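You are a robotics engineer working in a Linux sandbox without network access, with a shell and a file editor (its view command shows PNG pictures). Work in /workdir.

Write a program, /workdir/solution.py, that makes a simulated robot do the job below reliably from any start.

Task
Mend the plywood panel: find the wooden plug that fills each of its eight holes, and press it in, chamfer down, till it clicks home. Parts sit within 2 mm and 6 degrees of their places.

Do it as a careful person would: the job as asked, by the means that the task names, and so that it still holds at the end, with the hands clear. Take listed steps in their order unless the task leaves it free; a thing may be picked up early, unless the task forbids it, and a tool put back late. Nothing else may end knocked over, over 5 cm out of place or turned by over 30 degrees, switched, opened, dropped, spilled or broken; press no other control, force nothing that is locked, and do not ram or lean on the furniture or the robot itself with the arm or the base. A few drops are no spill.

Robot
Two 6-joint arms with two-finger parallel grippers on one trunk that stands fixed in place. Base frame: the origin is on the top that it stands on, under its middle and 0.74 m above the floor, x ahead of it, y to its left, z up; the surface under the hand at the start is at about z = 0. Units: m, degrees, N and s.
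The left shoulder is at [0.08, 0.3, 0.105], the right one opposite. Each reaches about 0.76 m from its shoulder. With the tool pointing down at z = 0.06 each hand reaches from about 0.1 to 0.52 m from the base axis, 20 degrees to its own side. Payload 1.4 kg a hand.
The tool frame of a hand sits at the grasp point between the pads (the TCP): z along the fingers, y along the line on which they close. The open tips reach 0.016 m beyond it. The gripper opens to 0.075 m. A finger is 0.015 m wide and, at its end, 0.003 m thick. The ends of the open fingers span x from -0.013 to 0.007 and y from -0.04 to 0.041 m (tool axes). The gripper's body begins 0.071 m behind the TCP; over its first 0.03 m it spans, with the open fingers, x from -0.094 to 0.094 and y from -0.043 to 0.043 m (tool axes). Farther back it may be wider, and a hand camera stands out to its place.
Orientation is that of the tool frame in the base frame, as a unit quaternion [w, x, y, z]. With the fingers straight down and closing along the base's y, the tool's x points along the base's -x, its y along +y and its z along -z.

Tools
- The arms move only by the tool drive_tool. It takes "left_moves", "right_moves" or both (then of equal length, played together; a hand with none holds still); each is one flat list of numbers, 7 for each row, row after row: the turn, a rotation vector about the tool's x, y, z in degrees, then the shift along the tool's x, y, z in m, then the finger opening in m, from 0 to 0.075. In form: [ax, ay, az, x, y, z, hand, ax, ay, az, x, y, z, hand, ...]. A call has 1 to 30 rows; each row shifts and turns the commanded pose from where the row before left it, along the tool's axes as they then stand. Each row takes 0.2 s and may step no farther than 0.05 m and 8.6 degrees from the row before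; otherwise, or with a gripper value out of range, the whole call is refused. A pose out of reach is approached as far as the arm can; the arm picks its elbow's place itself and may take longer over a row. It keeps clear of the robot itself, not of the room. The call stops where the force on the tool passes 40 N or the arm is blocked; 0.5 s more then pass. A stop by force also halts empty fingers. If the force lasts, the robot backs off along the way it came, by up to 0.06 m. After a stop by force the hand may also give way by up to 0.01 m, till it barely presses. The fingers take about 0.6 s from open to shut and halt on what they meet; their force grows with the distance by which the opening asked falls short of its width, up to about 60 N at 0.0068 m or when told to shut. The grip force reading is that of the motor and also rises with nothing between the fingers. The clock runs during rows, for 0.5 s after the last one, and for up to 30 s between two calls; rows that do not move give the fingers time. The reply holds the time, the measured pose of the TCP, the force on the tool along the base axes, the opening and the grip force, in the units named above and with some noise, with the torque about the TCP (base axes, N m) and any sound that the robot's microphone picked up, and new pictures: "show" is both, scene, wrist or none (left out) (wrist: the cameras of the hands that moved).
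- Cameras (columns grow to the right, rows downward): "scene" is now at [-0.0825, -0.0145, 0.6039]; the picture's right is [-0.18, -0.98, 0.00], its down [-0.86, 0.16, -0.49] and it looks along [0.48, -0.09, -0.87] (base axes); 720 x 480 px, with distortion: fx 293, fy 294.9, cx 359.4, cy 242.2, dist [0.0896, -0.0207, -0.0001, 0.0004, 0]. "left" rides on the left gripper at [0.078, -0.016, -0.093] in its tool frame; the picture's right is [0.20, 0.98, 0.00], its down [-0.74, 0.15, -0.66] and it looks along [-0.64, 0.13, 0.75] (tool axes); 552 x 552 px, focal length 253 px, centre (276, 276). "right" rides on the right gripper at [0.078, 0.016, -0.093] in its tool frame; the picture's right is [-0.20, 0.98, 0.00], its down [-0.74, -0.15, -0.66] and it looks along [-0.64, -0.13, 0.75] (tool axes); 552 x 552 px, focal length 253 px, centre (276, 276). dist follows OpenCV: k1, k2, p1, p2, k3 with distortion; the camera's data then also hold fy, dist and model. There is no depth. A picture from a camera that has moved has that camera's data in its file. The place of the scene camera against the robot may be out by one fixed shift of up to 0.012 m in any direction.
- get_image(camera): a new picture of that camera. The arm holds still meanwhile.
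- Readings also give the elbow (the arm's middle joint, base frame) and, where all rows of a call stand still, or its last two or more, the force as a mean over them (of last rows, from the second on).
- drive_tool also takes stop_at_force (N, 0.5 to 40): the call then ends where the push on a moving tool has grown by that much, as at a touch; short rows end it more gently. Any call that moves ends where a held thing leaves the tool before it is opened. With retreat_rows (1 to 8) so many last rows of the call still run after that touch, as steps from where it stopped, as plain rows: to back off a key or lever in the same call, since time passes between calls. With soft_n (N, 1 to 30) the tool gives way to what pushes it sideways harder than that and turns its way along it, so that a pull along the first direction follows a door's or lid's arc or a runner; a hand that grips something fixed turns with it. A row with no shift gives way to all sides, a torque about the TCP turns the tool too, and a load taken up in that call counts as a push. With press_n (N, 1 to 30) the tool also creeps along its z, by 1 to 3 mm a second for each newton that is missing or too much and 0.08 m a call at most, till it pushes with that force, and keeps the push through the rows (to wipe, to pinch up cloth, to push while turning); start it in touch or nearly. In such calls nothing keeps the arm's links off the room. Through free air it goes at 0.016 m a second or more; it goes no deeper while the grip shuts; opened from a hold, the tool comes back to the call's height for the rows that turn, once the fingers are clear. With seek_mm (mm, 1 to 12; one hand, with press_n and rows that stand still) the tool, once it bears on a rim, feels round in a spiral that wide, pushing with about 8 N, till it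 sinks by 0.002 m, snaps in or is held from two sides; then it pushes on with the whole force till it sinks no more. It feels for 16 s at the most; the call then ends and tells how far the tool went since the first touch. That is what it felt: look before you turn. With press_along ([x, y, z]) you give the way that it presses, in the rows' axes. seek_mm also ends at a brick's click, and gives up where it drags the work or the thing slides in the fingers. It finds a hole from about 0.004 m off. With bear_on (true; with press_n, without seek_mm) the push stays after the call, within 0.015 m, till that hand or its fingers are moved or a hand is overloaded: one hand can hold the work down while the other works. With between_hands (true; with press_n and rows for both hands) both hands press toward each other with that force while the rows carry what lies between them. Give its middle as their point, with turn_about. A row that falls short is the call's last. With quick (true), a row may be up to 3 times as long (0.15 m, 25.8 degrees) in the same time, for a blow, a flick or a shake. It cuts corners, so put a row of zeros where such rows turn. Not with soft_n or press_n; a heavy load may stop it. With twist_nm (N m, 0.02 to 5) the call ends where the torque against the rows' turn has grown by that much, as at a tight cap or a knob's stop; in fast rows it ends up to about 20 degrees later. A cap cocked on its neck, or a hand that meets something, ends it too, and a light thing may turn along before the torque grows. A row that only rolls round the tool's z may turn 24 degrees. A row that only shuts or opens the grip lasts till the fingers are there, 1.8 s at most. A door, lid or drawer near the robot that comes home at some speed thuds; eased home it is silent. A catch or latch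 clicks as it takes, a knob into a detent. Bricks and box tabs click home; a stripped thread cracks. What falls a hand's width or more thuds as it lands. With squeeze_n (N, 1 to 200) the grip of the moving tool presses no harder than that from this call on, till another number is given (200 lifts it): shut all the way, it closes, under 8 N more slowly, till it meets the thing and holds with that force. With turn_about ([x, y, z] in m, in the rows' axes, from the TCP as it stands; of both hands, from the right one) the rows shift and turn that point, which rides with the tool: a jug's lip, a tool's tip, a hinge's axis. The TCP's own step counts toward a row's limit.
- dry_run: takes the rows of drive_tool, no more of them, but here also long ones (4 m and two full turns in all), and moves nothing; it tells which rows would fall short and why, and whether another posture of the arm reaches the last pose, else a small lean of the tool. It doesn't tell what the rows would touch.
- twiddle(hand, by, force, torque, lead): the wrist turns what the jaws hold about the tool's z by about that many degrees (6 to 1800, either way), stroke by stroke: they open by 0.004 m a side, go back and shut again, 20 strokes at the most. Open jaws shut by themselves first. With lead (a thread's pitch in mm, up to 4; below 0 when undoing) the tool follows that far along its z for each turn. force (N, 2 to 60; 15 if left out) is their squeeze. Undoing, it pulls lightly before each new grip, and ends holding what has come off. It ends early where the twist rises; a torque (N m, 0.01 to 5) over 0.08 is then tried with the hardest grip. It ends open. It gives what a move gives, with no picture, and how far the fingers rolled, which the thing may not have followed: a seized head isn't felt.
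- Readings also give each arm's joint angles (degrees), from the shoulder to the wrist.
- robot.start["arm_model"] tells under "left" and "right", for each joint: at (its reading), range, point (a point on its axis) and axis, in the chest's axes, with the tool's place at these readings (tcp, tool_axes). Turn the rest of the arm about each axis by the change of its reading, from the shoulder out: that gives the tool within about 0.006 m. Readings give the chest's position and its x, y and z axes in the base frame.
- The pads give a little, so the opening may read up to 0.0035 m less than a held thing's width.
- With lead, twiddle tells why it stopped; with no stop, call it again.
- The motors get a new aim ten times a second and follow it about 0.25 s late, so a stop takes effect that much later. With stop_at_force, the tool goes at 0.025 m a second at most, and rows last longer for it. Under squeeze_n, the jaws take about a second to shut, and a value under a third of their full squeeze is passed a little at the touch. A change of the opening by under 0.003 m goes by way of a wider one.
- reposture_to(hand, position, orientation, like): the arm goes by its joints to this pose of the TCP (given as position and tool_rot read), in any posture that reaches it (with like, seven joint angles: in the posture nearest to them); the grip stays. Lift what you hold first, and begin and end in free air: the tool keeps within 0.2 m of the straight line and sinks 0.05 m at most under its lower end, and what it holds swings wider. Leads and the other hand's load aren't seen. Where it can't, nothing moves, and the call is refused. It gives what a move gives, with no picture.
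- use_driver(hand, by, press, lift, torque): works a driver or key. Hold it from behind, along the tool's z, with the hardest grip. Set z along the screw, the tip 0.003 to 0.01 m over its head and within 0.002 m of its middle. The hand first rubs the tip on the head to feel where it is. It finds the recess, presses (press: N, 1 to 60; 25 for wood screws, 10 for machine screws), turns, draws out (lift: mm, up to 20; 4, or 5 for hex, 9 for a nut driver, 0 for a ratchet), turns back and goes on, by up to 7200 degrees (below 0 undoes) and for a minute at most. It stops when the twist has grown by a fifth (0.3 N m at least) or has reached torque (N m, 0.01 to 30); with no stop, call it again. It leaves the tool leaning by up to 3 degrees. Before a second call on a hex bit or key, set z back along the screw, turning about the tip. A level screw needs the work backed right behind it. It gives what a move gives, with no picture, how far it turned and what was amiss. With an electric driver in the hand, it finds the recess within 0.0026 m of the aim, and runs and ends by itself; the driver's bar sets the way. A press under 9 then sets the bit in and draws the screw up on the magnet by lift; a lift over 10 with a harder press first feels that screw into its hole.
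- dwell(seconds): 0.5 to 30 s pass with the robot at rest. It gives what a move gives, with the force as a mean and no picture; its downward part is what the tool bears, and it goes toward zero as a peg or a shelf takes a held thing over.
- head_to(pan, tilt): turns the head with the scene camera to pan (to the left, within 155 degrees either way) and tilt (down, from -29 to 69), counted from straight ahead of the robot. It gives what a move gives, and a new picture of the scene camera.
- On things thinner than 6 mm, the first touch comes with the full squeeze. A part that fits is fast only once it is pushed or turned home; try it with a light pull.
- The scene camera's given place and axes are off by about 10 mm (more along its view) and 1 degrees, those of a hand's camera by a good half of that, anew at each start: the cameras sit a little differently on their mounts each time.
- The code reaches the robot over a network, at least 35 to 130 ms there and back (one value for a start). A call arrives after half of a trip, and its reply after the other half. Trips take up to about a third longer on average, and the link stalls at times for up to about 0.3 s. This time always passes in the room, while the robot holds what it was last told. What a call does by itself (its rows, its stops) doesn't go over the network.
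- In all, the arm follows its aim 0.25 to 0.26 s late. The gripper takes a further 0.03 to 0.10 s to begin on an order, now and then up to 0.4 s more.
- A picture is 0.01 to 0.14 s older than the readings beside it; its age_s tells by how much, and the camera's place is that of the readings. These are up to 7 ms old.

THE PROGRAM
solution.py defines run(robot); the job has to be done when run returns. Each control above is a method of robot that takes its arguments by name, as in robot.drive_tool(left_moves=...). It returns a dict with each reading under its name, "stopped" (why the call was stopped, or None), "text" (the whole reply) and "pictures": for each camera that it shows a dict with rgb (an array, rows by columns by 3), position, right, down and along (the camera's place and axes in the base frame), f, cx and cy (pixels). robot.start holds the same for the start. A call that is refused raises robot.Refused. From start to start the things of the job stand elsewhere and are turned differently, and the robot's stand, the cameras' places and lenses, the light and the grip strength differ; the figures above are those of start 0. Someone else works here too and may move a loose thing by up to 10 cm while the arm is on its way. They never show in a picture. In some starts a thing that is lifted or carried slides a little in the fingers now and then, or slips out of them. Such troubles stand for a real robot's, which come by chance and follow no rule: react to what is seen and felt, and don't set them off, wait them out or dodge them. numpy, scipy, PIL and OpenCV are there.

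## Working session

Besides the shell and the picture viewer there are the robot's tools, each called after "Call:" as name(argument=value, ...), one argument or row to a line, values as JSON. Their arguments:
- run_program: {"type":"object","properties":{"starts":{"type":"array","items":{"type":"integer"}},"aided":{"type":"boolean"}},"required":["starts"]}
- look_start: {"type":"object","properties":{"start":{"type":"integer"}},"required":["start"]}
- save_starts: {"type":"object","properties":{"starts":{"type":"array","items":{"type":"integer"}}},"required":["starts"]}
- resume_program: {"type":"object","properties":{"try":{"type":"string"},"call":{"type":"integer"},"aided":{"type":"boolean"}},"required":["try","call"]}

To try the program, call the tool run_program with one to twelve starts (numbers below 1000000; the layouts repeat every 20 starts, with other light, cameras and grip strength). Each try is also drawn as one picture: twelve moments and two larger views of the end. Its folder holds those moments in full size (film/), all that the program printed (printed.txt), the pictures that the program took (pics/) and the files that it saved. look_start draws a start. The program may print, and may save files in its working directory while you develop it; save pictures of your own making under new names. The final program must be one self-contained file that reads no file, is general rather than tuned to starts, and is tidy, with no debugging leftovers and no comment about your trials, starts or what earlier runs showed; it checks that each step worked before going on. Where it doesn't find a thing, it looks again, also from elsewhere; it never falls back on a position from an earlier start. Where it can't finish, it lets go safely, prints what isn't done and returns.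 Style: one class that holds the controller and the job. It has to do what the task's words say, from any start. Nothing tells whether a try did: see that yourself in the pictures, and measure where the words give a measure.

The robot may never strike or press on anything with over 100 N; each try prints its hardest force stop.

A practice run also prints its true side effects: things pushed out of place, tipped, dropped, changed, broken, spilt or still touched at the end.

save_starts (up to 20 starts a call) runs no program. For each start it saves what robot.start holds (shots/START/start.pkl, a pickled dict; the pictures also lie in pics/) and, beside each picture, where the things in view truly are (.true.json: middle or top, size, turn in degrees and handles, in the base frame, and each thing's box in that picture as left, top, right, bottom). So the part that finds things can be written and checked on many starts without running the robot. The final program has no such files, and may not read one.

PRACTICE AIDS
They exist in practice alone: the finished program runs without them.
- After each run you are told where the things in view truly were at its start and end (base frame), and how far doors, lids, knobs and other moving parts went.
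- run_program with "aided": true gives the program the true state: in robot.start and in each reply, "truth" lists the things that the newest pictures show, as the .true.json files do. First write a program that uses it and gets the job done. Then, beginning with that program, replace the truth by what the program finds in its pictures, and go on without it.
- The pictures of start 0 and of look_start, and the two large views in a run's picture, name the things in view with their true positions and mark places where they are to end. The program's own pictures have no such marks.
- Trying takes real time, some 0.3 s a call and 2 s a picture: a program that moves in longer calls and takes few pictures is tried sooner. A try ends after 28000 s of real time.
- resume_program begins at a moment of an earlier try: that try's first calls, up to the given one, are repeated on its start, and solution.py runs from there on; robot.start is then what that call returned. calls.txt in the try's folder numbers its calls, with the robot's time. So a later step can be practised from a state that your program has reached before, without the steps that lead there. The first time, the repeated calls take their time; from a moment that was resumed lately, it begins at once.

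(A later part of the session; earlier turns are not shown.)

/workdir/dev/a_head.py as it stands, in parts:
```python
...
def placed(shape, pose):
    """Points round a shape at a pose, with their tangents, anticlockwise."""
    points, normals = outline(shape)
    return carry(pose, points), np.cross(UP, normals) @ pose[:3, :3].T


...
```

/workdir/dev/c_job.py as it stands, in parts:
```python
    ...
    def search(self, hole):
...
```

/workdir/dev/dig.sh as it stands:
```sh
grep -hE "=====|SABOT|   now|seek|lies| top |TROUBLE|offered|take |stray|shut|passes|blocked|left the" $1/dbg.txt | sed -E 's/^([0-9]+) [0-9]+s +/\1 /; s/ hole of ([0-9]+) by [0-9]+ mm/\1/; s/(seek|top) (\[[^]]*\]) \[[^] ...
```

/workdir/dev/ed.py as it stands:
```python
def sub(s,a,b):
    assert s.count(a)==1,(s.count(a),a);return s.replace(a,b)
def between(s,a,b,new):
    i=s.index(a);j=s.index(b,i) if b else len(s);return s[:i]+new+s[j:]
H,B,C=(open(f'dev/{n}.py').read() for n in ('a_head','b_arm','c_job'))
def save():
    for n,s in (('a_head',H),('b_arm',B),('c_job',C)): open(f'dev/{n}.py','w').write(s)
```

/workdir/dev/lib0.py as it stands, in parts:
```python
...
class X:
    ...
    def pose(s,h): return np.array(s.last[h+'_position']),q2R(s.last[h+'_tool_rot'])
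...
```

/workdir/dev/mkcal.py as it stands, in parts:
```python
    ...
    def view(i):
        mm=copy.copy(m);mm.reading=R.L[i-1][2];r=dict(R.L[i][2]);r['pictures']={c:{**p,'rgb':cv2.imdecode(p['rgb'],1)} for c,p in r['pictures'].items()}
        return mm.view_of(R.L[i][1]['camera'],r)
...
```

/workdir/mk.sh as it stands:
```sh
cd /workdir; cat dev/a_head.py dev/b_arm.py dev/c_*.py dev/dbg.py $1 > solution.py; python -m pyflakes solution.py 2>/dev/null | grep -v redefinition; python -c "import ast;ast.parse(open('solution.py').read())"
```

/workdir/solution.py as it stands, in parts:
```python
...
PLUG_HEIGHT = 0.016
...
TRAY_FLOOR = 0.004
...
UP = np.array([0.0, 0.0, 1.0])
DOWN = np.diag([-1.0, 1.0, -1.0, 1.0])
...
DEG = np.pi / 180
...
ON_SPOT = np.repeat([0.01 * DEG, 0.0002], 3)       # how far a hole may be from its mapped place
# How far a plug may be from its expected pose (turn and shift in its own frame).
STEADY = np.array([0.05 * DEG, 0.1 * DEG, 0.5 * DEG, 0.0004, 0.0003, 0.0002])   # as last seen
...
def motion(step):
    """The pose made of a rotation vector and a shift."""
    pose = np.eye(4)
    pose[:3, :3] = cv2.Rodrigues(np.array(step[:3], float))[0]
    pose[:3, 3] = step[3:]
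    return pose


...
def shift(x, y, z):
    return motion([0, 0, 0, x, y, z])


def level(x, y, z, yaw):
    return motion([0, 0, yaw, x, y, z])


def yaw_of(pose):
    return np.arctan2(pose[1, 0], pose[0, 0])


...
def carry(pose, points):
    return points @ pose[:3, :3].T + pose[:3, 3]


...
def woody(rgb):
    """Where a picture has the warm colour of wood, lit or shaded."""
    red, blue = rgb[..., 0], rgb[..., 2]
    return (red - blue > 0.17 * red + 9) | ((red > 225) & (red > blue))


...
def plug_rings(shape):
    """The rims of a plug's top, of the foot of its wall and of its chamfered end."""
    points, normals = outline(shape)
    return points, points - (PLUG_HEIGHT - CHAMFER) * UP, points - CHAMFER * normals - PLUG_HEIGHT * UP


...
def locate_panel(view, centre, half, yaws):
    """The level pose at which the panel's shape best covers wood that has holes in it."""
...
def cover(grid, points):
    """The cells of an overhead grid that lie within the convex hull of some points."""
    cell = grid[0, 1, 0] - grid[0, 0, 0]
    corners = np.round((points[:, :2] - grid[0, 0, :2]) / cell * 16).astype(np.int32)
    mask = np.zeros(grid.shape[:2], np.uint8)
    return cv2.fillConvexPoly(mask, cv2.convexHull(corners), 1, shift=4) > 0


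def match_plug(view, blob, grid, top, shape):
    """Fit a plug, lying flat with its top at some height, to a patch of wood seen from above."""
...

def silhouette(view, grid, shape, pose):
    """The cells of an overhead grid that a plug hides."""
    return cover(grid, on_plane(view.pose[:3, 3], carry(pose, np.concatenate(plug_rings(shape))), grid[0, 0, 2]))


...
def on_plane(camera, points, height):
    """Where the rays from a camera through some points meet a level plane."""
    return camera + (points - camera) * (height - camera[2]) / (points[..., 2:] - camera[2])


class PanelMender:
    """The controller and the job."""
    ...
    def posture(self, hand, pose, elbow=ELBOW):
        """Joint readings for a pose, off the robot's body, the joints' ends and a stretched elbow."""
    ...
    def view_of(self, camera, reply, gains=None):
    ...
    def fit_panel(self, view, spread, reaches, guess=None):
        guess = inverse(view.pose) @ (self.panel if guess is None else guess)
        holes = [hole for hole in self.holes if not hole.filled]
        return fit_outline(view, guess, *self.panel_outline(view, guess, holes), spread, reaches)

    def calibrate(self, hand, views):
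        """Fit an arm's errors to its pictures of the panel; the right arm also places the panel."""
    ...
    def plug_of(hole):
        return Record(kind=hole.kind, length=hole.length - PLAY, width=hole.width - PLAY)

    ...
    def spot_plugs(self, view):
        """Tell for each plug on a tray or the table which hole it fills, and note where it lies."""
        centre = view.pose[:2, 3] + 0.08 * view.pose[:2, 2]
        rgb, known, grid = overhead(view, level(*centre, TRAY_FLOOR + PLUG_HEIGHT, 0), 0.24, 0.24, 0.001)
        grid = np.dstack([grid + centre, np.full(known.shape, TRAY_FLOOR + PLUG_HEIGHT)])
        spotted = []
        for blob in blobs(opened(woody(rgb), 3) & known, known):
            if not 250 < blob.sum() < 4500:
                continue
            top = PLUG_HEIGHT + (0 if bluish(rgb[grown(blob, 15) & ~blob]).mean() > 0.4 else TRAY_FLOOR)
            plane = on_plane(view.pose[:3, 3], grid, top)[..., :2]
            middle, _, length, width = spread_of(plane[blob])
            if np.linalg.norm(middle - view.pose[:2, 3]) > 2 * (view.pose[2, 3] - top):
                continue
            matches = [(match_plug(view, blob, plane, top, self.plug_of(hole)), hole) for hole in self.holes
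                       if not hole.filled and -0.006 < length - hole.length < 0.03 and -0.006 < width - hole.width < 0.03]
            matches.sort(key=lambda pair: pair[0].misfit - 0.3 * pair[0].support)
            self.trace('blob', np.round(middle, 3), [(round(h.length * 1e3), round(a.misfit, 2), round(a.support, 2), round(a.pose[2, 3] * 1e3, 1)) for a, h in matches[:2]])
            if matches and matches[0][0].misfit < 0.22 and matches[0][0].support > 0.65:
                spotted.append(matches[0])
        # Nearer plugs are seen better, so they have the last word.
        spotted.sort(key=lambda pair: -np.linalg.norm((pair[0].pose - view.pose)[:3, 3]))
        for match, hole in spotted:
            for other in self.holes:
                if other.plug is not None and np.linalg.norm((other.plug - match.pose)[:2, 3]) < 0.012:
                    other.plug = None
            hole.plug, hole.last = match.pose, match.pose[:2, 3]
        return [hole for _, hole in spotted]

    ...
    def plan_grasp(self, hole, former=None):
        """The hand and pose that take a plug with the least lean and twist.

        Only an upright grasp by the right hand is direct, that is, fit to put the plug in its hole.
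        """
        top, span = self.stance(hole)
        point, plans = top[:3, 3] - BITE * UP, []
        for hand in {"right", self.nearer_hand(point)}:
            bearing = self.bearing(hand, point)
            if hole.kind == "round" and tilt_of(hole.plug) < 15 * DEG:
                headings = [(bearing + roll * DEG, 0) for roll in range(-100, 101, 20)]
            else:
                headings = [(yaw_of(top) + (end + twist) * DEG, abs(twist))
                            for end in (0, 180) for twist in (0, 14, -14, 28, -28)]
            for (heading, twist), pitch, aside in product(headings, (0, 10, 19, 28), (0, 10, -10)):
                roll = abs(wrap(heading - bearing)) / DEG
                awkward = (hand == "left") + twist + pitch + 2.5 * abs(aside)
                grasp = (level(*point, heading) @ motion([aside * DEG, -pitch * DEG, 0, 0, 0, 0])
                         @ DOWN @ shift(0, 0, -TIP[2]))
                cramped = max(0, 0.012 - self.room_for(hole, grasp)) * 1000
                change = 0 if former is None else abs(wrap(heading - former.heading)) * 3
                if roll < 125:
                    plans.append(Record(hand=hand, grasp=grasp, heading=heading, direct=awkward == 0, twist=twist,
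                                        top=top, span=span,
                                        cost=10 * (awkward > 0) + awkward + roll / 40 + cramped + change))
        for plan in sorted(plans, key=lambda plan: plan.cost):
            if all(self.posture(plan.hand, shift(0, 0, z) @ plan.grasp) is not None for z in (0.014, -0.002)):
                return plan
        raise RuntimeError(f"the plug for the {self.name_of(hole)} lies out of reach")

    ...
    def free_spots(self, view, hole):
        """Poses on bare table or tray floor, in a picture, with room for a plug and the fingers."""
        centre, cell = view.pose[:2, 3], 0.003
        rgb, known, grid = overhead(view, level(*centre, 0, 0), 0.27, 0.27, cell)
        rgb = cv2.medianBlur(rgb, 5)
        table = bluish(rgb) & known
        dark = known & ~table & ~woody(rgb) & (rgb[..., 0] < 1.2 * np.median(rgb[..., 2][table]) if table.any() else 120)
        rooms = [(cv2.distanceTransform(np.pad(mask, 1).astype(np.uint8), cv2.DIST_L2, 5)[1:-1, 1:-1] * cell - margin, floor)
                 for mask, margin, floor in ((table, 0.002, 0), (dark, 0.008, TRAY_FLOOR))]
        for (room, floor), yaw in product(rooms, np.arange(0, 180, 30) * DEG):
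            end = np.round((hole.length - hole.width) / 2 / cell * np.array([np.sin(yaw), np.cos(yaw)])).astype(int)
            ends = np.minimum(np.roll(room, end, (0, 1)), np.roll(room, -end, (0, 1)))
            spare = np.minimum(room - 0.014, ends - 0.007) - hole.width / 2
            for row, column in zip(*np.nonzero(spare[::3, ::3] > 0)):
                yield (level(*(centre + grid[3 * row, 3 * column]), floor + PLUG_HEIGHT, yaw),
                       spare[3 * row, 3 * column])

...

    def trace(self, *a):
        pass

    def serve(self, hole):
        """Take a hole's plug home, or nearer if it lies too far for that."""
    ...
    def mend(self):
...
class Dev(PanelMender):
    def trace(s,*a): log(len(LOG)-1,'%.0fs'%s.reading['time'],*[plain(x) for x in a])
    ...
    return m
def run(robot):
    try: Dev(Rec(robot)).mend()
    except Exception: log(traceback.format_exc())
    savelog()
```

```bash
cd /workdir; cat > dev/t55.py <<'E'
exec(open('dev/off.py').read())
for d in sorted(glob.glob('runs/030*'))+sorted(glob.glob('runs/026*'))+sorted(glob.glob('runs/024*')):
    S=pickle.load(open(d+'/states.pkl','rb'));best=(1,)
    for c in sorted(S):
        hs=[h for h in S[c]['holes'] if h.plug is not None and not h.filled]
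        for i,h in enumerate(hs):
            A=placed(h,h.plug)[0][::3]
            for o in hs[:i]: best=min(best,(round(np.linalg.norm(A[:,None]-placed(o,o.plug)[0][::3],axis=2).min(),3),c,round(h.length*1e3),round(o.length*1e3)))
    print(d[-3:],*best,end=' | ')
E
python dev/t55.py; for f in a_head:462 b_arm:370 c_job:26 c_job:160 c_job:184 c_job:247 c_job:343 c_job:344 c_job:347 c_job:382 c_job:414 c_job:434; do sed -n ${f#*:}p dev/${f%:*}.py; done
```

```text
100 0.041 52 20 40 | 101 0.039 177 40 20 | 102 0.034 186 62 59 | 103 1 | 104 0.042 40 20 40 | 105 0.034 163 62 59 | 106 0.041 59 40 20 | 107 0.042 49 40 20 | 108 0.042 245 40 20 | 109 0.042 147 20 40 | t35 0.041 42 20 40 | t36 0.042 40 40 20 | t37 0.041 45 40 20 | t38 0.036 517 46 83 | t39 0.04 153 40 20 | t42 0.028 169 59 40 | t26 0.014 51 25 20 | t27 0.032 164 40 20 | t30 0.026 671 20 58 | t31 0.037 226 40 21 | t32 0.04 40 40 20 |     return cover(grid, on_plane(view.pose[:3, 3], carry(pose, np.concatenate(plug_rings(shape))), grid[0, 0, 2]))
        self.panel = None if afresh else locate_panel(self.view_of("scene", self.robot.start), centre, 0.5, yaws)
                       if not hole.filled and -0.006 < length - hole.length < 0.03 and -0.006 < width - hole.width < 0.03]
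        return level(*middle + PLUG_HEIGHT / 2 * UP, toward if hole.kind == "round" else yaw_of(hole.plug)), hole.width
                    plans.append(Record(hand=hand, grasp=grasp, heading=heading, direct=awkward == 0, twist=twist,
        return foot @ motion([side * 50 * DEG, 0, 0, 0, 0, 0]) @ shift(0, -side * hole.width / 2, -PLUG_HEIGHT) @ DOWN
        dark = known & ~table & ~woody(rgb) & (rgb[..., 0] < 1.2 * np.median(rgb[..., 2][table]) if table.any() else 120)
        rooms = [(cv2.distanceTransform(np.pad(mask, 1).astype(np.uint8), cv2.DIST_L2, 5)[1:-1, 1:-1] * cell - margin, floor)
            end = np.round((hole.length - hole.width) / 2 / cell * np.array([np.sin(yaw), np.cos(yaw)])).astype(int)
        return any(self.posture("right", level(*point, yaw_of(plug) + end) @ DOWN) is not None for end in (0, np.pi))
            fit = self.fit_panel(view, np.array([0.2 * DEG, 0.2 * DEG, 0.5 * DEG, 0.003, 0.003, 0.001]), (8, 5, 3, 2))
                fit = self.fit_panel(view, np.array([0.3 * DEG, 0.3 * DEG, 3 * DEG, 0.02, 0.02, 0.001]), (24, 16, 10, 6, 3, 2))
```

```bash
cd /workdir; cat > /tmp/p7.py <<'E'
exec(open('dev/ed.py').read())
H=sub(H,"    return cover(grid, on_plane(view.pose[:3, 3], carry(pose, np.concatenate(plug_rings(shape))), grid[0, 0, 2]))",
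"    rings = carry(pose, np.concatenate(plug_rings(shape)))\n    return cover(grid, on_plane(view.pose[:3, 3], rings, grid[0, 0, 2]))")
B=sub(B,'''        self.panel = None if afresh else locate_panel(self.view_of("scene", self.robot.start), centre, 0.5, yaws)
''','''        first = self.view_of("scene", self.robot.start)
        self.panel = None if afresh else locate_panel(first, centre, 0.5, yaws)
''')
C=sub(C,'''            matches = [(match_plug(view, blob, plane, top, self.plug_of(hole)), hole) for hole in self.holes
                       if not hole.filled and -0.006 < length - hole.length < 0.03 and -0.006 < width - hole.width < 0.03]
''','''            holes = [hole for hole in self.holes if not hole.filled
                     and -0.006 < length - hole.length < 0.03 and -0.006 < width - hole.width < 0.03]
            matches = [(match_plug(view, blob, plane, top, self.plug_of(hole)), hole) for hole in holes]
''')
C=sub(C,'''        return level(*middle + PLUG_HEIGHT / 2 * UP, toward if hole.kind == "round" else yaw_of(hole.plug)), hole.width
''','''        yaw = toward if hole.kind == "round" else yaw_of(hole.plug)
        return level(*middle + PLUG_HEIGHT / 2 * UP, yaw), hole.width
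''')
C=between(C,"                    plans.append(Record(hand=hand, grasp=grasp","        for plan in sorted(plans",'''                    cost = 10 * (awkward > 0) + awkward + roll / 40 + cramped + change
                    plans.append(Record(hand=hand, grasp=grasp, heading=heading, twist=twist, top=top,
                                        span=span, direct=awkward == 0, cost=cost))
''')
C=sub(C,'''        return foot @ motion([side * 50 * DEG, 0, 0, 0, 0, 0]) @ shift(0, -side * hole.width / 2, -PLUG_HEIGHT) @ DOWN
''','''        lean = motion([side * 50 * DEG, 0, 0, 0, 0, 0])
        return foot @ lean @ shift(0, -side * hole.width / 2, -PLUG_HEIGHT) @ DOWN
''')
C=between(C,"        dark = known & ~table","            ends = np.minimum",'''        light = 1.2 * np.median(rgb[..., 2][table]) if table.any() else 120
        tray = known & ~table & ~woody(rgb) & (rgb[..., 0] < light)
        rooms = [(clearance(table) * cell - 0.002, 0), (clearance(tray) * cell - 0.008, TRAY_FLOOR)]
        for (room, floor), yaw in product(rooms, np.arange(0, 180, 30) * DEG):
            half = (hole.length - hole.width) / 2 / cell
            end = np.round(half * np.array([np.sin(yaw), np.cos(yaw)])).astype(int)
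''')
H=sub(H,"def silhouette(",'''def clearance(mask):
    """How many cells lie between each cell and the edge of a mask."""
    return cv2.distanceTransform(np.pad(mask, 1).astype(np.uint8), cv2.DIST_L2, 5)[1:-1, 1:-1]


def silhouette(''')
C=sub(C,'''        return any(self.posture("right", level(*point, yaw_of(plug) + end) @ DOWN) is not None for end in (0, np.pi))
''','''        return any(self.posture("right", level(*point, yaw_of(plug) + end) @ DOWN) is not None
                   for end in (0, np.pi))
''')
C=sub(C,"np.array([0.2 * DEG, 0.2 * DEG, 0.5 * DEG, 0.003, 0.003, 0.001])","IN_PLACE")
C=sub(C,"np.array([0.3 * DEG, 0.3 * DEG, 3 * DEG, 0.02, 0.02, 0.001])","MOVED")
H=sub(H,"# How far a plug may be from",'''# How far the panel may be from its expected pose (turn and shift).
IN_PLACE = np.array([0.2 * DEG, 0.2 * DEG, 0.5 * DEG, 0.003, 0.003, 0.001])
MOVED = np.array([0.3 * DEG, 0.3 * DEG, 3 * DEG, 0.02, 0.02, 0.001])
# How far a plug may be from''')
save()
E
python /tmp/p7.py; cat > mkfinal.sh <<'E'
cd /workdir; python - <<'P'
import re
s=''.join(open(f'dev/{n}.py').read() for n in ('a_head','b_arm','c_job'))
s=s.replace("    def trace(self, *a):\n        pass\n\n","")
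s=re.sub(r"^ *self\.trace\(.*\n","",s,flags=re.M)
s+="\n\ndef run(robot):\n    PanelMender(robot).mend()\n"
assert 'trace' not in s
open('solution.py','w').write(s)
P
python -m pyflakes solution.py; awk 'length>110{printf "%d:%d ",FNR,length}' solution.py; wc -l solution.py
E
sh mkfinal.sh; sh mk.sh
```

```text
238:112 919:111 997:111 1052:111 1076:111 1279:112 1469 solution.py
python3.13: No module named pyflakes
```

Call:
run_program(
  starts=[110,111,112,113,114,115,116,117,118,119],
)

```text
start 110: the program ran to its end; ended at 743 s after 460 calls; force stops 0; side effects: none; picture: runs/031_start110/film.png
truly, at the start (base frame, m): plywood panel middle [0.35, -0.271, 0.012], turned -85.0 degrees; small boat plug middle [0.372, 0.088, 0.012], turned -100.0 degrees; tiny round plug middle [0.364, 0.177, 0.012], turned -86.0 degrees; large oval plug middle [0.29, 0.152, 0.012], turned -78.0 degrees; small oval plug middle [0.357, -0.686, 0.012], turned -123.0 degrees; large round plug middle [0.436, 0.174, 0.012], turned -86.0 degrees; large boat plug middle [0.278, -0.647, 0.012], turned -76.0 degrees; small round plug middle [0.302, 0.058, 0.012], turned -86.0 degrees; plug tray middle [0.368, 0.118, 0.006], turned -86.0 degrees; sound board middle [0.666, 0.054, 0.036], turned -90.0 degrees; plug tray middle [0.35, -0.644, 0.006], turned -88.0 degrees; sound board middle [0.67, 0.051, 0.012], turned -89.0 degrees
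truly, at the end (base frame, m): plywood panel middle [0.35, -0.271, 0.012], turned -84.0 degrees; medium round plug middle [0.283, -0.119, 0.025], turned -8.0 degrees; small boat plug middle [0.275, -0.226, 0.025], turned 95.0 degrees; tiny round plug middle [0.316, -0.315, 0.025], turned -68.0 degrees; large oval plug middle [0.302, -0.434, 0.026], turned 96.0 degrees; small oval plug middle [0.401, -0.115, 0.026], turned -84.0 degrees; large round plug middle [0.383, -0.2, 0.026], turned -127.0 degrees; large boat plug middle [0.418, -0.321, 0.025], turned -85.0 degrees; small round plug middle [0.397, -0.416, 0.025], turned -126.0 degrees; plug tray middle [0.35, -0.644, 0.006], turned -88.0 degrees; plug tray middle [0.368, 0.118, 0.006], turned -86.0 degrees

start 111: the program ran to its end; ended at 761 s after 426 calls; force stops 0; side effects: none; picture: runs/031_start111/film.png
truly, at the start (base frame, m): plywood panel middle [0.279, -0.289, 0.012], turned -92.0 degrees; medium round plug middle [0.229, -0.603, 0.012], turned -87.0 degrees; small boat plug middle [0.313, 0.086, 0.012], turned -87.0 degrees; tiny round plug middle [0.284, 0.172, 0.012], turned -73.0 degrees; large oval plug middle [0.219, 0.13, 0.012], turned -65.0 degrees; small oval plug middle [0.24, -0.699, 0.012], turned -122.0 degrees; large round plug middle [0.355, 0.185, 0.012], turned -73.0 degrees; large boat plug middle [0.16, -0.661, 0.012], turned -75.0 degrees; small round plug middle [0.252, 0.041, 0.012], turned -73.0 degrees; plug tray middle [0.302, 0.114, 0.006], turned -73.0 degrees; sound board middle [0.666, 0.054, 0.036], turned -90.0 degrees; sound board middle [0.67, 0.051, 0.012], turned -89.0 degrees; plug tray middle [0.232, -0.657, 0.006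], turned -87.0 degrees
truly, at the end (base frame, m): plywood panel middle [0.279, -0.289, 0.012], turned -92.0 degrees; medium round plug middle [0.231, -0.129, 0.025], turned 35.0 degrees; small boat plug middle [0.209, -0.235, 0.025], turned 89.0 degrees; tiny round plug middle [0.24, -0.328, 0.025], turned -79.0 degrees; large oval plug middle [0.211, -0.445, 0.025], turned 88.0 degrees; small oval plug middle [0.349, -0.14, 0.025], turned 89.0 degrees; large round plug middle [0.32, -0.223, 0.025], turned -84.0 degrees; large boat plug middle [0.34, -0.346, 0.025], turned -92.0 degrees; small round plug middle [0.308, -0.438, 0.025], turned -96.0 degrees; plug tray middle [0.232, -0.657, 0.006], turned -87.0 degrees; plug tray middle [0.302, 0.114, 0.006], turned -73.0 degrees; sealed glue tub middle [0.66, 0.7, 0.062], turned -105.0 degrees

start 112: the program ran to its end; ended at 937 s after 523 calls; force stops 0; side effects: none; picture: runs/031_start112/film.png
truly, at the start (base frame, m): plywood panel middle [0.362, -0.282, 0.012], turned -82.0 degrees; medium round plug middle [0.358, -0.63, 0.012], turned -62.0 degrees; small boat plug middle [0.361, 0.081, 0.012], turned -105.0 degrees; tiny round plug middle [0.36, 0.171, 0.012], turned -91.0 degrees; large oval plug middle [0.285, 0.152, 0.012], turned -83.0 degrees; small oval plug middle [0.408, -0.713, 0.012], turned -97.0 degrees; large round plug middle [0.432, 0.162, 0.012], turned -91.0 degrees; large boat plug middle [0.321, -0.712, 0.012], turned -50.0 degrees; small round plug middle [0.289, 0.056, 0.012], turned -91.0 degrees; plug tray middle [0.359, 0.111, 0.006], turned -91.0 degrees; sound board middle [0.666, 0.054, 0.036], turned -90.0 degrees; sound board middle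 [0.67, 0.051, 0.012], turned -89.0 degrees; plug tray middle [0.384, -0.679, 0.006], turned -62.0 degrees
truly, at the end (base frame, m): plywood panel middle [0.362, -0.282, 0.012], turned -82.0 degrees; medium round plug middle [0.288, -0.133, 0.025], turned 129.0 degrees; small boat plug middle [0.284, -0.24, 0.025], turned 98.0 degrees; tiny round plug middle [0.33, -0.328, 0.025], turned -126.0 degrees; large oval plug middle [0.321, -0.447, 0.026], turned 99.0 degrees; small oval plug middle [0.406, -0.124, 0.025], turned 99.0 degrees; large round plug middle [0.391, -0.21, 0.025], turned -112.0 degrees; large boat plug middle [0.431, -0.328, 0.025], turned -82.0 degrees; small round plug middle [0.416, -0.424, 0.025], turned -168.0 degrees; plug tray middle [0.384, -0.679, 0.006], turned -62.0 degrees; plug tray middle [0.359, 0.111, 0.006], turned -91.0 degrees; sealed glue tub middle [0.66, 0.7, 0.062], turned -105.0 degrees

start 113: the program ran to its end; ended at 795 s after 468 calls; force stops 0; side effects: none; picture: runs/031_start113/film.png
truly, at the start (base frame, m): plywood panel middle [0.302, -0.269, 0.012], turned -91.0 degrees; medium round plug middle [0.295, -0.614, 0.012], turned -60.0 degrees; small boat plug middle [0.314, 0.091, 0.012], turned -99.0 degrees; tiny round plug middle [0.304, 0.181, 0.012], turned -85.0 degrees; large oval plug middle [0.231, 0.154, 0.012], turned -77.0 degrees; small oval plug middle [0.348, -0.696, 0.012], turned -95.0 degrees; large round plug middle [0.376, 0.179, 0.012], turned -85.0 degrees; large boat plug middle [0.26, -0.698, 0.012], turned -48.0 degrees; small round plug middle [0.244, 0.06, 0.012], turned -85.0 degrees; plug tray middle [0.309, 0.121, 0.006], turned -85.0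 degrees; sound board middle [0.666, 0.054, 0.036], turned -90.0 degrees; sound board middle [0.67, 0.051, 0.012], turned -89.0 degrees; plug tray middle [0.323, -0.662, 0.006], turned -60.0 degrees
truly, at the end (base frame, m): plywood panel middle [0.302, -0.269, 0.012], turned -91.0 degrees; medium round plug middle [0.253, -0.11, 0.025], turned 53.0 degrees; small boat plug middle [0.232, -0.215, 0.025], turned 88.0 degrees; tiny round plug middle [0.263, -0.309, 0.025], turned -122.0 degrees; large oval plug middle [0.235, -0.426, 0.025], turned 89.0 degrees; small oval plug middle [0.371, -0.12, 0.025], turned 88.0 degrees; large round plug middle [0.342, -0.203, 0.025], turned -97.0 degrees; large boat plug middle [0.363, -0.326, 0.025], turned -91.0 degrees; small round plug middle [0.332, -0.419, 0.025], turned 179.0 degrees; plug tray middle [0.323, -0.662, 0.006], turned -60.0 degrees; plug tray middle [0.309, 0.121, 0.006], turned -85.0 degrees

start 114: the program ran to its end; ended at 708 s after 424 calls; force stops 0; side effects: none; picture: runs/031_start114/film.png
truly, at the start (base frame, m): plywood panel middle [0.344, -0.279, 0.012], turned -83.0 degrees; medium round plug middle [0.363, -0.631, 0.012], turned -109.0 degrees; small boat plug middle [0.299, 0.077, 0.012], turned -112.0 degrees; tiny round plug middle [0.31, 0.166, 0.012], turned -98.0 degrees; large oval plug middle [0.233, 0.157, 0.012], turned -90.0 degrees; small oval plug middle [0.336, -0.724, 0.012], turned -144.0 degrees; large round plug middle [0.38, 0.148, 0.012], turned -98.0 degrees; large boat plug middle [0.277, -0.659, 0.012], turned -97.0 degrees; small round plug middle [0.224, 0.062, 0.012], turned -98.0 degrees; plug tray middle [0.302, 0.107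, 0.006], turned -98.0 degrees; sound board middle [0.666, 0.054, 0.036], turned -90.0 degrees; sound board middle [0.67, 0.051, 0.012], turned -89.0 degrees; plug tray middle [0.345, -0.683, 0.006], turned -109.0 degrees
truly, at the end (base frame, m): plywood panel middle [0.345, -0.279, 0.012], turned -83.0 degrees; medium round plug middle [0.273, -0.129, 0.025], turned 36.0 degrees; small boat plug middle [0.267, -0.237, 0.025], turned 97.0 degrees; tiny round plug middle [0.312, -0.325, 0.025], turned -121.0 degrees; large oval plug middle [0.301, -0.444, 0.025], turned 97.0 degrees; small oval plug middle [0.391, -0.122, 0.025], turned 98.0 degrees; large round plug middle [0.375, -0.207, 0.025], turned -127.0 degrees; large boat plug middle [0.413, -0.327, 0.025], turned -83.0 degrees; small round plug middle [0.396, -0.423, 0.025], turned 173.0 degrees; plug tray middle [0.345, -0.683, 0.006], turned -109.0 degrees; plug tray middle [0.302, 0.107, 0.006], turned -98.0 degrees

start 115: the program ran to its end; ended at 777 s after 445 calls; force stops 0; side effects: none; picture: runs/031_start115/film.png
truly, at the start (base frame, m): plywood panel middle [0.32, -0.28, 0.012], turned -99.0 degrees; small boat plug middle [0.297, 0.074, 0.012], turned -100.0 degrees; tiny round plug middle [0.289, 0.164, 0.012], turned -86.0 degrees; large oval plug middle [0.216, 0.139, 0.012], turned -78.0 degrees; small oval plug middle [0.369, -0.686, 0.012], turned -122.0 degrees; large round plug middle [0.362, 0.16, 0.012], turned -86.0 degrees; large boat plug middle [0.29, -0.648, 0.012], turned -75.0 degrees; small round plug middle [0.227, 0.044, 0.012], turned -86.0 degrees; plug tray middle [0.293, 0.104, 0.006], turned -86.0 degrees; sound board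 middle [0.666, 0.054, 0.036], turned -90.0 degrees; plug tray middle [0.362, -0.644, 0.006], turned -87.0 degrees; sound board middle [0.67, 0.051, 0.012], turned -89.0 degrees
truly, at the end (base frame, m): plywood panel middle [0.32, -0.28, 0.012], turned -99.0 degrees; medium round plug middle [0.292, -0.116, 0.025], turned 16.0 degrees; small boat plug middle [0.258, -0.218, 0.025], turned 81.0 degrees; tiny round plug middle [0.276, -0.315, 0.025], turned -130.0 degrees; large oval plug middle [0.233, -0.427, 0.025], turned 82.0 degrees; small oval plug middle [0.408, -0.142, 0.025], turned -97.0 degrees; large round plug middle [0.368, -0.22, 0.026], turned -104.0 degrees; large boat plug middle [0.373, -0.345, 0.025], turned 81.0 degrees; small round plug middle [0.33, -0.433, 0.025], turned 175.0 degrees; plug tray middle [0.362, -0.644, 0.006], turned -87.0 degrees; plug tray middle [0.293, 0.104, 0.006], turned -86.0 degrees; sealed glue tub middle [0.66, 0.7, 0.062], turned -105.0 degrees

start 116: the program ran to its end; ended at 718 s after 433 calls; force stops 0; side effects: none; picture: runs/031_start116/film.png
truly, at the start (base frame, m): plywood panel middle [0.305, -0.282, 0.012], turned -93.0 degrees; medium round plug middle [0.278, -0.619, 0.012], turned -76.0 degrees; small boat plug middle [0.31, 0.086, 0.012], turned -106.0 degrees; tiny round plug middle [0.311, 0.176, 0.012], turned -92.0 degrees; large oval plug middle [0.235, 0.158, 0.012], turned -84.0 degrees; small oval plug middle [0.307, -0.712, 0.012], turned -111.0 degrees; large round plug middle [0.382, 0.166, 0.012], turned -92.0 degrees; large boat plug middle [0.222, -0.69, 0.012], turned -64.0 degrees; small round plug middle [0.238, 0.063, 0.012], turned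 -92.0 degrees; plug tray middle [0.309, 0.116, 0.006], turned -92.0 degrees; sound board middle [0.666, 0.054, 0.036], turned -90.0 degrees; sound board middle [0.67, 0.051, 0.012], turned -89.0 degrees; plug tray middle [0.291, -0.673, 0.006], turned -76.0 degrees
truly, at the end (base frame, m): plywood panel middle [0.305, -0.281, 0.012], turned -93.0 degrees; medium round plug middle [0.262, -0.121, 0.025], turned 37.0 degrees; small boat plug middle [0.237, -0.225, 0.025], turned 86.0 degrees; tiny round plug middle [0.264, -0.32, 0.025], turned -131.0 degrees; large oval plug middle [0.232, -0.436, 0.025], turned 87.0 degrees; small oval plug middle [0.379, -0.135, 0.025], turned -93.0 degrees; large round plug middle [0.347, -0.217, 0.025], turned -104.0 degrees; large boat plug middle [0.364, -0.341, 0.026], turned -93.0 degrees; small round plug middle [0.329, -0.432, 0.025], turned 170.0 degrees; plug tray middle [0.291, -0.673, 0.006], turned -76.0 degrees; plug tray middle [0.309, 0.116, 0.006], turned -92.0 degrees

start 117: the program ran to its end; ended at 720 s after 421 calls; force stops 0; side effects: none; picture: runs/031_start117/film.png
truly, at the start (base frame, m): plywood panel middle [0.281, -0.292, 0.012], turned -90.0 degrees; medium round plug middle [0.272, -0.628, 0.012], turned -61.0 degrees; small boat plug middle [0.299, 0.087, 0.012], turned -81.0 degrees; tiny round plug middle [0.262, 0.169, 0.012], turned -67.0 degrees; large oval plug middle [0.201, 0.121, 0.012], turned -59.0 degrees; small oval plug middle [0.323, -0.711, 0.012], turned -96.0 degrees; large round plug middle [0.331, 0.19, 0.012], turned -67.0 degrees; large boat plug middle [0.236, -0.711, 0.012], turned -49.0 degrees; small round plug middle [0.243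, 0.035, 0.012], turned -67.0 degrees; plug tray middle [0.285, 0.113, 0.006], turned -67.0 degrees; sound board middle [0.666, 0.054, 0.036], turned -90.0 degrees; sound board middle [0.67, 0.051, 0.012], turned -89.0 degrees; plug tray middle [0.299, -0.676, 0.006], turned -61.0 degrees
truly, at the end (base frame, m): plywood panel middle [0.281, -0.291, 0.012], turned -90.0 degrees; medium round plug middle [0.229, -0.133, 0.025], turned 57.0 degrees; small boat plug middle [0.21, -0.239, 0.025], turned 89.0 degrees; tiny round plug middle [0.242, -0.332, 0.025], turned -69.0 degrees; large oval plug middle [0.216, -0.449, 0.026], turned 90.0 degrees; small oval plug middle [0.348, -0.142, 0.025], turned 90.0 degrees; large round plug middle [0.32, -0.225, 0.025], turned -75.0 degrees; large boat plug middle [0.342, -0.348, 0.025], turned -91.0 degrees; small round plug middle [0.313, -0.441, 0.025], turned -161.0 degrees; plug tray middle [0.299, -0.676, 0.006], turned -61.0 degrees; plug tray middle [0.285, 0.113, 0.006], turned -67.0 degrees

start 118: the program ran to its end; ended at 859 s after 528 calls; force stops 0; side effects: none; picture: runs/031_start118/film.png
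truly, at the start (base frame, m): plywood panel middle [0.281, -0.286, 0.012], turned -86.0 degrees; medium round plug middle [0.253, -0.636, 0.012], turned -57.0 degrees; small boat plug middle [0.386, 0.069, 0.012], turned -87.0 degrees; tiny round plug middle [0.358, 0.154, 0.012], turned -73.0 degrees; large oval plug middle [0.292, 0.113, 0.012], turned -65.0 degrees; small oval plug middle [0.31, -0.714, 0.012], turned -92.0 degrees; large round plug middle [0.429, 0.167, 0.012], turned -73.0 degrees; large boat plug middle [0.223, -0.721, 0.012], turned -45.0 degrees; small round plug middle [0.324, 0.024, 0.012], turned -73.0 degrees; plug tray middle [0.376, 0.097, 0.006], turned -73.0 degrees; sound board middle [0.666, 0.054, 0.036], turned -90.0 degrees; sound board middle [0.67, 0.051, 0.012], turned -89.0 degrees; plug tray middle [0.283, -0.682, 0.006], turned -57.0 degrees
truly, at the end (base frame, m): plywood panel middle [0.281, -0.286, 0.012], turned -86.0 degrees; medium round plug middle [0.217, -0.132, 0.025], turned 37.0 degrees; small boat plug middle [0.206, -0.24, 0.025], turned 94.0 degrees; tiny round plug middle [0.246, -0.33, 0.025], turned -106.0 degrees; large oval plug middle [0.228, -0.448, 0.025], turned 94.0 degrees; small oval plug middle [0.335, -0.132, 0.025], turned 95.0 degrees; large round plug middle [0.315, -0.217, 0.026], turned -100.0 degrees; large boat plug middle [0.347, -0.337, 0.026], turned 94.0 degrees; small round plug middle [0.324, -0.432, 0.025], turned -154.0 degrees; plug tray middle [0.283, -0.682, 0.006], turned -57.0 degrees; plug tray middle [0.376, 0.097, 0.006], turned -73.0 degrees
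Trouble: the fingers did not get down beside a plug

start 119: the program ran to its end; ended at 721 s after 426 calls; force stops 0; side effects: none; picture: runs/031_start119/film.png
truly, at the start (base frame, m): plywood panel middle [0.361, -0.283, 0.012], turned -83.0 degrees; medium round plug middle [0.304, -0.621, 0.012], turned -104.0 degrees; small boat plug middle [0.228, 0.076, 0.012], turned -121.0 degrees; tiny round plug middle [0.252, 0.163, 0.012], turned -107.0 degrees; large oval plug middle [0.175, 0.166, 0.012], turned -99.0 degrees; small oval plug middle [0.286, -0.716, 0.012], turned -139.0 degrees; large round plug middle [0.319, 0.134, 0.012], turned -107.0 degrees; large boat plug middle [0.221, -0.657, 0.012], turned -92.0 degrees; small round plug middle [0.152, 0.073, 0.012], turned -107.0 degrees; plug tray middle [0.235, 0.106, 0.006], turned -107.0 degrees; sound board middle [0.666, 0.054, 0.036], turned -90.0 degrees; sound board middle [0.67, 0.051, 0.012], turned -89.0 degrees; plug tray middle [0.291, -0.674, 0.006], turned -104.0 degrees
truly, at the end (base frame, m): plywood panel middle [0.361, -0.283, 0.012], turned -83.0 degrees; medium round plug middle [0.29, -0.133, 0.025], turned -15.0 degrees; small boat plug middle [0.284, -0.241, 0.025], turned -82.0 degrees; tiny round plug middle [0.328, -0.329, 0.025], turned -131.0 degrees; large oval plug middle [0.317, -0.448, 0.025], turned -83.0 degrees; small oval plug middle [0.408, -0.126, 0.026], turned 97.0 degrees; large round plug middle [0.391, -0.212, 0.026], turned -129.0 degrees; large boat plug middle [0.43, -0.331, 0.025], turned -83.0 degrees; small round plug middle [0.412, -0.427, 0.025], turned 154.0 degrees; plug tray middle [0.291, -0.674, 0.006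], turned -104.0 degrees; plug tray middle [0.235, 0.106, 0.006], turned -107.0 degrees
```

```bash
cd /workdir; for d in runs/031*; do printf "%s snaps %s pops %s:" ${d#*start} $(grep -c "snap" $d/dbg.txt) $(grep -c "pop" $d/dbg.txt); sh dev/dig.sh $d | grep -oE "(seek|top) \[[^]]*\] (True|False)|lies|TROUBLE.*|(round|oval|boat)[0-9]+ [0-9]+" | awk '{printf "%s", ($1=="seek")?(($NF=="True")?"S":"s"):($1=="top")?(($NF=="True")?"T":"t"):($1=="lies")?"l":($1=="TROUBLE")?"!":" "substr($1,1,1) substr($1,length($1)-1)":"}'; echo; done; grep -B4 -A1 "did not get" runs/031_start118/dbg.txt | cut -c1-140
```

```text
110 snaps 8 pops 0: r30:slT b83:slT r25:slT o46: o46:S b58: b58:slT o62: o62:S r20: r20:sl r20: r20:S r40: r40:S
111 snaps 8 pops 0: r30:sslT b83:slT r25:slT o46:S o62: o62:slT b58: b58:slT r20: r20:slT r40: r40:S
112 snaps 8 pops 0: r25:slT r30:sss r30:slT b58: b58:slT b82: b82:slT o62: o62:S o46: o46:slT r20: r20:slT r40: r40:slT
113 snaps 8 pops 0: r25:slT b59: b59:slT o62: o62:slT r20: r20:slT r40: r40:S b83: r30:slT b83:slT o46: o46:slT
114 snaps 8 pops 0: r25:slT b58: b58:slT r30:slT o62: o62:S o46: o46:sS b82:S r20: r20:S r40: r40:slT
115 snaps 8 pops 0: r25:slT b59: b59:slT o62: o62:sslT r20: r20:slT r40: r40:S r30:slT b82:sltT o46: o46:S
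116 snaps 8 pops 0: r25:S b59: b59:slT o46: o46:S b83:slT r30:slT o62: o62:slT r20: r20:slT r40: r40:slT
117 snaps 8 pops 0: r25:S o62:S b58: b58:slT r20: r20:S r40: r40:slT b82: r30:slT b82:sltT o46: o46:slT
118 snaps 8 pops 0: r30:slT r25:slT b83: b83:sl b83: b83:slT o62: o62:slT o46:! o46: o46:slT b59: b59:slT r20: r20:slT r40: r40:S
119 snaps 8 pops 0: r25:slT b83:slT r30:slT b58:slT o46:sl o46: o46:S o62: o62:slT r20: r20:S r40: r40:S
290 492s ===== oval hole of 46 by 21 mm 1
292 496s blob [ 0.316 -0.711] [[46, 0.07, 0.93, 18.8], [59, 0.25, 0.5, 25.5]]
292 496s plan right False 29.8558 [ 0.3156 -0.715   0.0188] 88.0955
298 503s down [ 0.  -0.1 -0.1 -2.1  2.1 -3. ]
298 503s TROUBLE the fingers did not get down beside a plug
299 504s ===== oval hole of 46 by 21 mm 2
```

View /workdir/runs/031_start112/film.png

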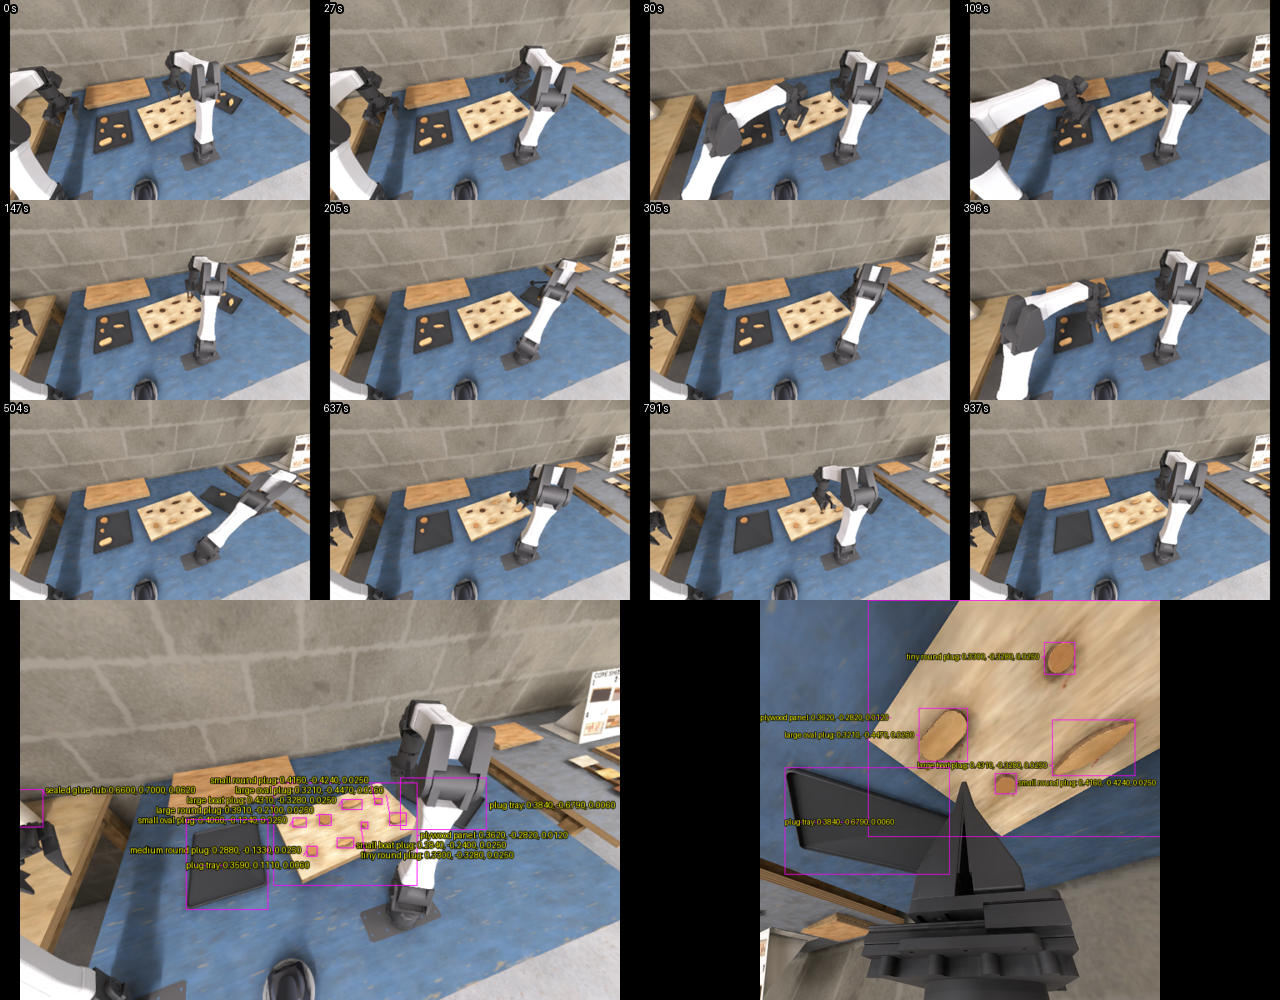

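```bash
cd /workdir; for s in 110 112 118 119; do grep -hE "=====|panel|landed|seek|lies| top" runs/031_start$s/dbg.txt | awk '/=====/{if(n>2||(l&&!t))print b;b="";n=0;l=0;t=0} /seek/{n++} /lies/{l=1} / top/{t=1} {b=b"\n"$0} END{if(n>2||(l&&!t))print b}' | sed -E 's/ +/ /g' | cut -c1-110; done; grep -h "down" runs/03[01]*/dbg.txt | grep -v TROU | tr -d '[]' | awk '{print $NF}' | sort -n | awk '{a[NR]=$1} END{print NR; for(i=1;i<=12;i++)printf "%s ",a[i]; print "...",a[int(NR/2)],a[NR-1],a[NR]}'; cat dev/t39.py
```

```text
331 551s ===== round hole of 20 by 20 mm 2
345 574s panel [ 0. -0. 0. 0.1 -0. -0. ] 0.99 174 1.0 56
352 581s landed [ 0.1 0.1 0.1 -0.5 0.2 4.8] [-2.0, -0.3, -0.3]
354 599s seek [ 0.1 0.1 -0.1 0.2 0.1 0.9] [-0.1, -0.3, 0.1] False
360 605s lies [ 0.1 -5.2 0. -1.5 -0.7 1. ] 1.0

81 190s ===== round hole of 30 by 30 mm 1
94 210s panel [-0. 0. 0. 0.1 0.4 -0. ] 1.0 245 1.0 43
101 216s landed [-0. -0.1 0.1 1.1 0.2 5.8] [1.3, 2.1, 1.7]
103 235s seek [ 0.2 0.9 -0.4 -1. 0.6 6.2] [-0.2, 0.4, 0.6] False
106 238s panel [ 0. -0. 0.2 -0.8 -0.1 -0.1] 1.0 245 1.0 44
113 244s landed [ 0. 0.3 -0.2 0.9 -0.2 5.7] [-2.0, -0.2, 0.8]
115 263s seek [ 0.1 1.2 -0.2 -0.5 -0. 6. ] [0.9, -0.6, 1.9] False
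118 266s panel [-0. 0. -0.2 0.6 0.5 0. ] 1.0 244 1.0 43
125 272s landed [ 0. -0.1 0. -0.7 -0.5 5.8] [-0.1, -0.3, 3.6]
127 291s seek [-0.1 0.5 -0.6 -0.6 -0.4 5.7] [-1.4, -1.2, 0.4] False

144 261s ===== boat hole of 83 by 28 mm 2
157 275s panel [ 0.1 -0. -0.2 0.3 -0. 0.1] 0.99 178 1.0 25
164 282s landed [ 0.1 -0.1 -0.4 0.7 0.3 5.3] [-0.6, -0.2, 1.7]
166 300s seek [ 0.3 -0.1 -0.7 0.5 0.5 3.9] [-2.2, 0.3, 0.5] False
172 306s lies [ 7.6 -0.6 -1. 1.5 -4.4 -1.2] 0.74

188 356s ===== oval hole of 46 by 20 mm 1
201 376s panel [ 0.1 -0. 0. 0.2 -0.2 0.4] 0.98 101 0.93 29
208 382s landed [-0.2 -0. 0.2 0.3 -0.8 6.7] [-0.3, 0.4, 0.2]
210 400s seek [-3.7 1. 0.2 -1.1 -1.9 4.4] [-0.2, -0.1, -0.2] False
216 406s lies [-2.7 -0.9 -1.7 -3.9 1.1 -3. ] 0.69
267
-3.2 -3. -2.8 -2.7 -2.7 -2.5 -2.4 -2.2 -2.2 -2.1 -2. -1.9 ... 0.2 4.7 5.5
exec(open('dev/off.py').read())
import re
rows=[]
for run in sorted(glob.glob('runs/'+sys.argv[1]+'*')):
    R=Run(run[5:]);name=None;ev=[]
    def tr(c,name):
        t=[t for t in R.L[c][2].get('truth',[]) if name[0] in t['name'] and abs(t['size'][0]-name[1]/1e3)<.002]
        return t[0] if t else None
    for line in open(run+'/dbg.txt'):
        if '=====' in line: name=line.split()[3],int(line.split()[6])
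        c=line.split()[0]
        if ' landed ' in line: ev.append([name,int(c),np.array(line[line.index('[')+1:line.index(']')].split(),float)])
        if ' seek ' in line and len(ev[-1])==3: ev[-1].append(np.array(line[line.index('[')+1:line.index(']')].split(),float))
        if (' seek ' in line or ' top ' in line) and line.split()[-1]=='True':
            for e in ev:
                if e[0]==name: e.append(tr(int(c),name))
    for e in ev:
        if len(e)<5 or not isinstance(e[4],dict): continue
        name,c,landed,seek,home=e[:5];t=tr(c,name)
        if t is None: continue
        m,_=R.at(c);T=m.tool('right');h=yaw_of(T@DOWN);d=(np.array(t['centre'])-home['centre'])*1e3
        d=level(0,0,0,-h)[:3,:3]@d
        hc=max(i for i in R.looks() if i<c);m2,v=R.at(hc)
        G['_g']=None;m2.held.slid=False;m2.see_grip(v,STEADY);grip=m2.held.grip
        seat=T@grip@inverse(motion(np.r_[np.radians(landed[:3]),landed[3:]/1e3]));est=(inverse(seat)@v.tool@grip@[0,0,-.008,1])[:3]*1e3+[0,0,8]
        d2=level(0,0,0,-h)[:3,:3]@((np.array(tr(hc,name)['centre'])-home['centre'])*1e3)
        rows.append((name[0],name[1],*d,*landed[3:],*(d2-est),*(grip[:3,3]*1e3)))
        if 0: print(run[-2:],name,c,'true',d.round(1),'est',landed[3:],'roll',round(np.degrees(wrap(h-m.bearing('right',T[:3,3])))),'seek',seek[1],seek[5],t['tilt'])
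for k in (20,25,30,40,46,62,58,82):
    a=np.array([r[2:] for r in rows if abs(r[1]-k-.5)<1]);print(k,len(a),'true-est',(a[:,:3]-a[:,3:6]).mean(0).round(2),(a[:,:3]-a[:,3:6]).std(0).round(2),'hover',a[:,6:9].mean(0).round(2),a[:,6:9].std(0).round(2),'grip',a[:,9:].mean(0).round(1))
```

```bash
cd /workdir; cat > dev/t56.py <<'E'
exec(open('dev/off.py').read())
import re
up=[];inv=[]
for d in sorted(glob.glob('runs/028*')+glob.glob('runs/029*')+glob.glob('runs/03[01]*')):
    t=open(d+'/dbg.txt').read()
    for blk in t.split('=====')[1:]:
        m=re.search(r"shut.*\n(?:\s+truth \[\(\[.*?\], (\d+), .*\n)?\d+ \d+s grip \[(.*?)\] ([\d.]+)",blk)
        if not m or 'plan right True' not in blk: continue
        name=blk.split()[0][0]+blk.split()[3];tilt=int(m.group(1) or 0)
        (inv if tilt>150 else up).append((float(m.group(3)),name,d[-3:]))
print(sorted(inv));print(len(up),sorted(up)[:24],np.percentile([u[0] for u in up],[10,25,50]))
E
python dev/t56.py
```

```text
[(0.64, 'b82', 't40'), (0.66, 'b82', 't40'), (0.7, 'b82', 't40'), (0.7, 'b82', 't40'), (0.7, 'r25', 't40'), (0.73, 'b82', 't40'), (0.75, 'r30', 't37'), (0.78, 'r30', 't40'), (0.81, 'b82', 't40'), (0.81, 'r25', 't40'), (0.81, 'r30', 't37'), (0.86, 'b82', 't40'), (0.86, 'r25', 't40'), (0.87, 'r30', 't37'), (0.88, 'r25', 't40'), (0.92, 'o46', 't39'), (0.92, 'o46', 't39'), (0.92, 'r30', 't37'), (0.93, 'r30', 't37'), (0.93, 'r30', 't37'), (0.94, 'r30', 't37'), (0.94, 'r30', 't40'), (0.96, 'o46', 't39'), (0.96, 'o46', 't39'), (0.96, 'o46', 't39'), (0.98, 'o46', 't39')]
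195 [(0.56, 'b83', '118'), (0.8, 'r20', '110'), (0.82, 'b83', '106'), (0.88, 'o46', '101'), (0.89, 'b82', '104'), (0.89, 'b83', '116'), (0.9, 'b82', '115'), (0.9, 'b83', '109'), (0.91, 'b58', '100'), (0.91, 'b59', '115'), (0.91, 'b83', '100'), (0.91, 'o62', '100'), (0.91, 'o62', '108'), (0.91, 'o62', '111'), (0.91, 'o62', '117'), (0.91, 'r25', 't40'), (0.92, 'b82', 't40'), (0.92, 'b83', '100'), (0.92, 'b83', '118'), (0.92, 'b83', 't39'), (0.92, 'o46', '119'), (0.92, 'r25', '111'), (0.92, 'r40', '112'), (0.93, 'b58', 't40')] [0.92 0.95 0.98]
```

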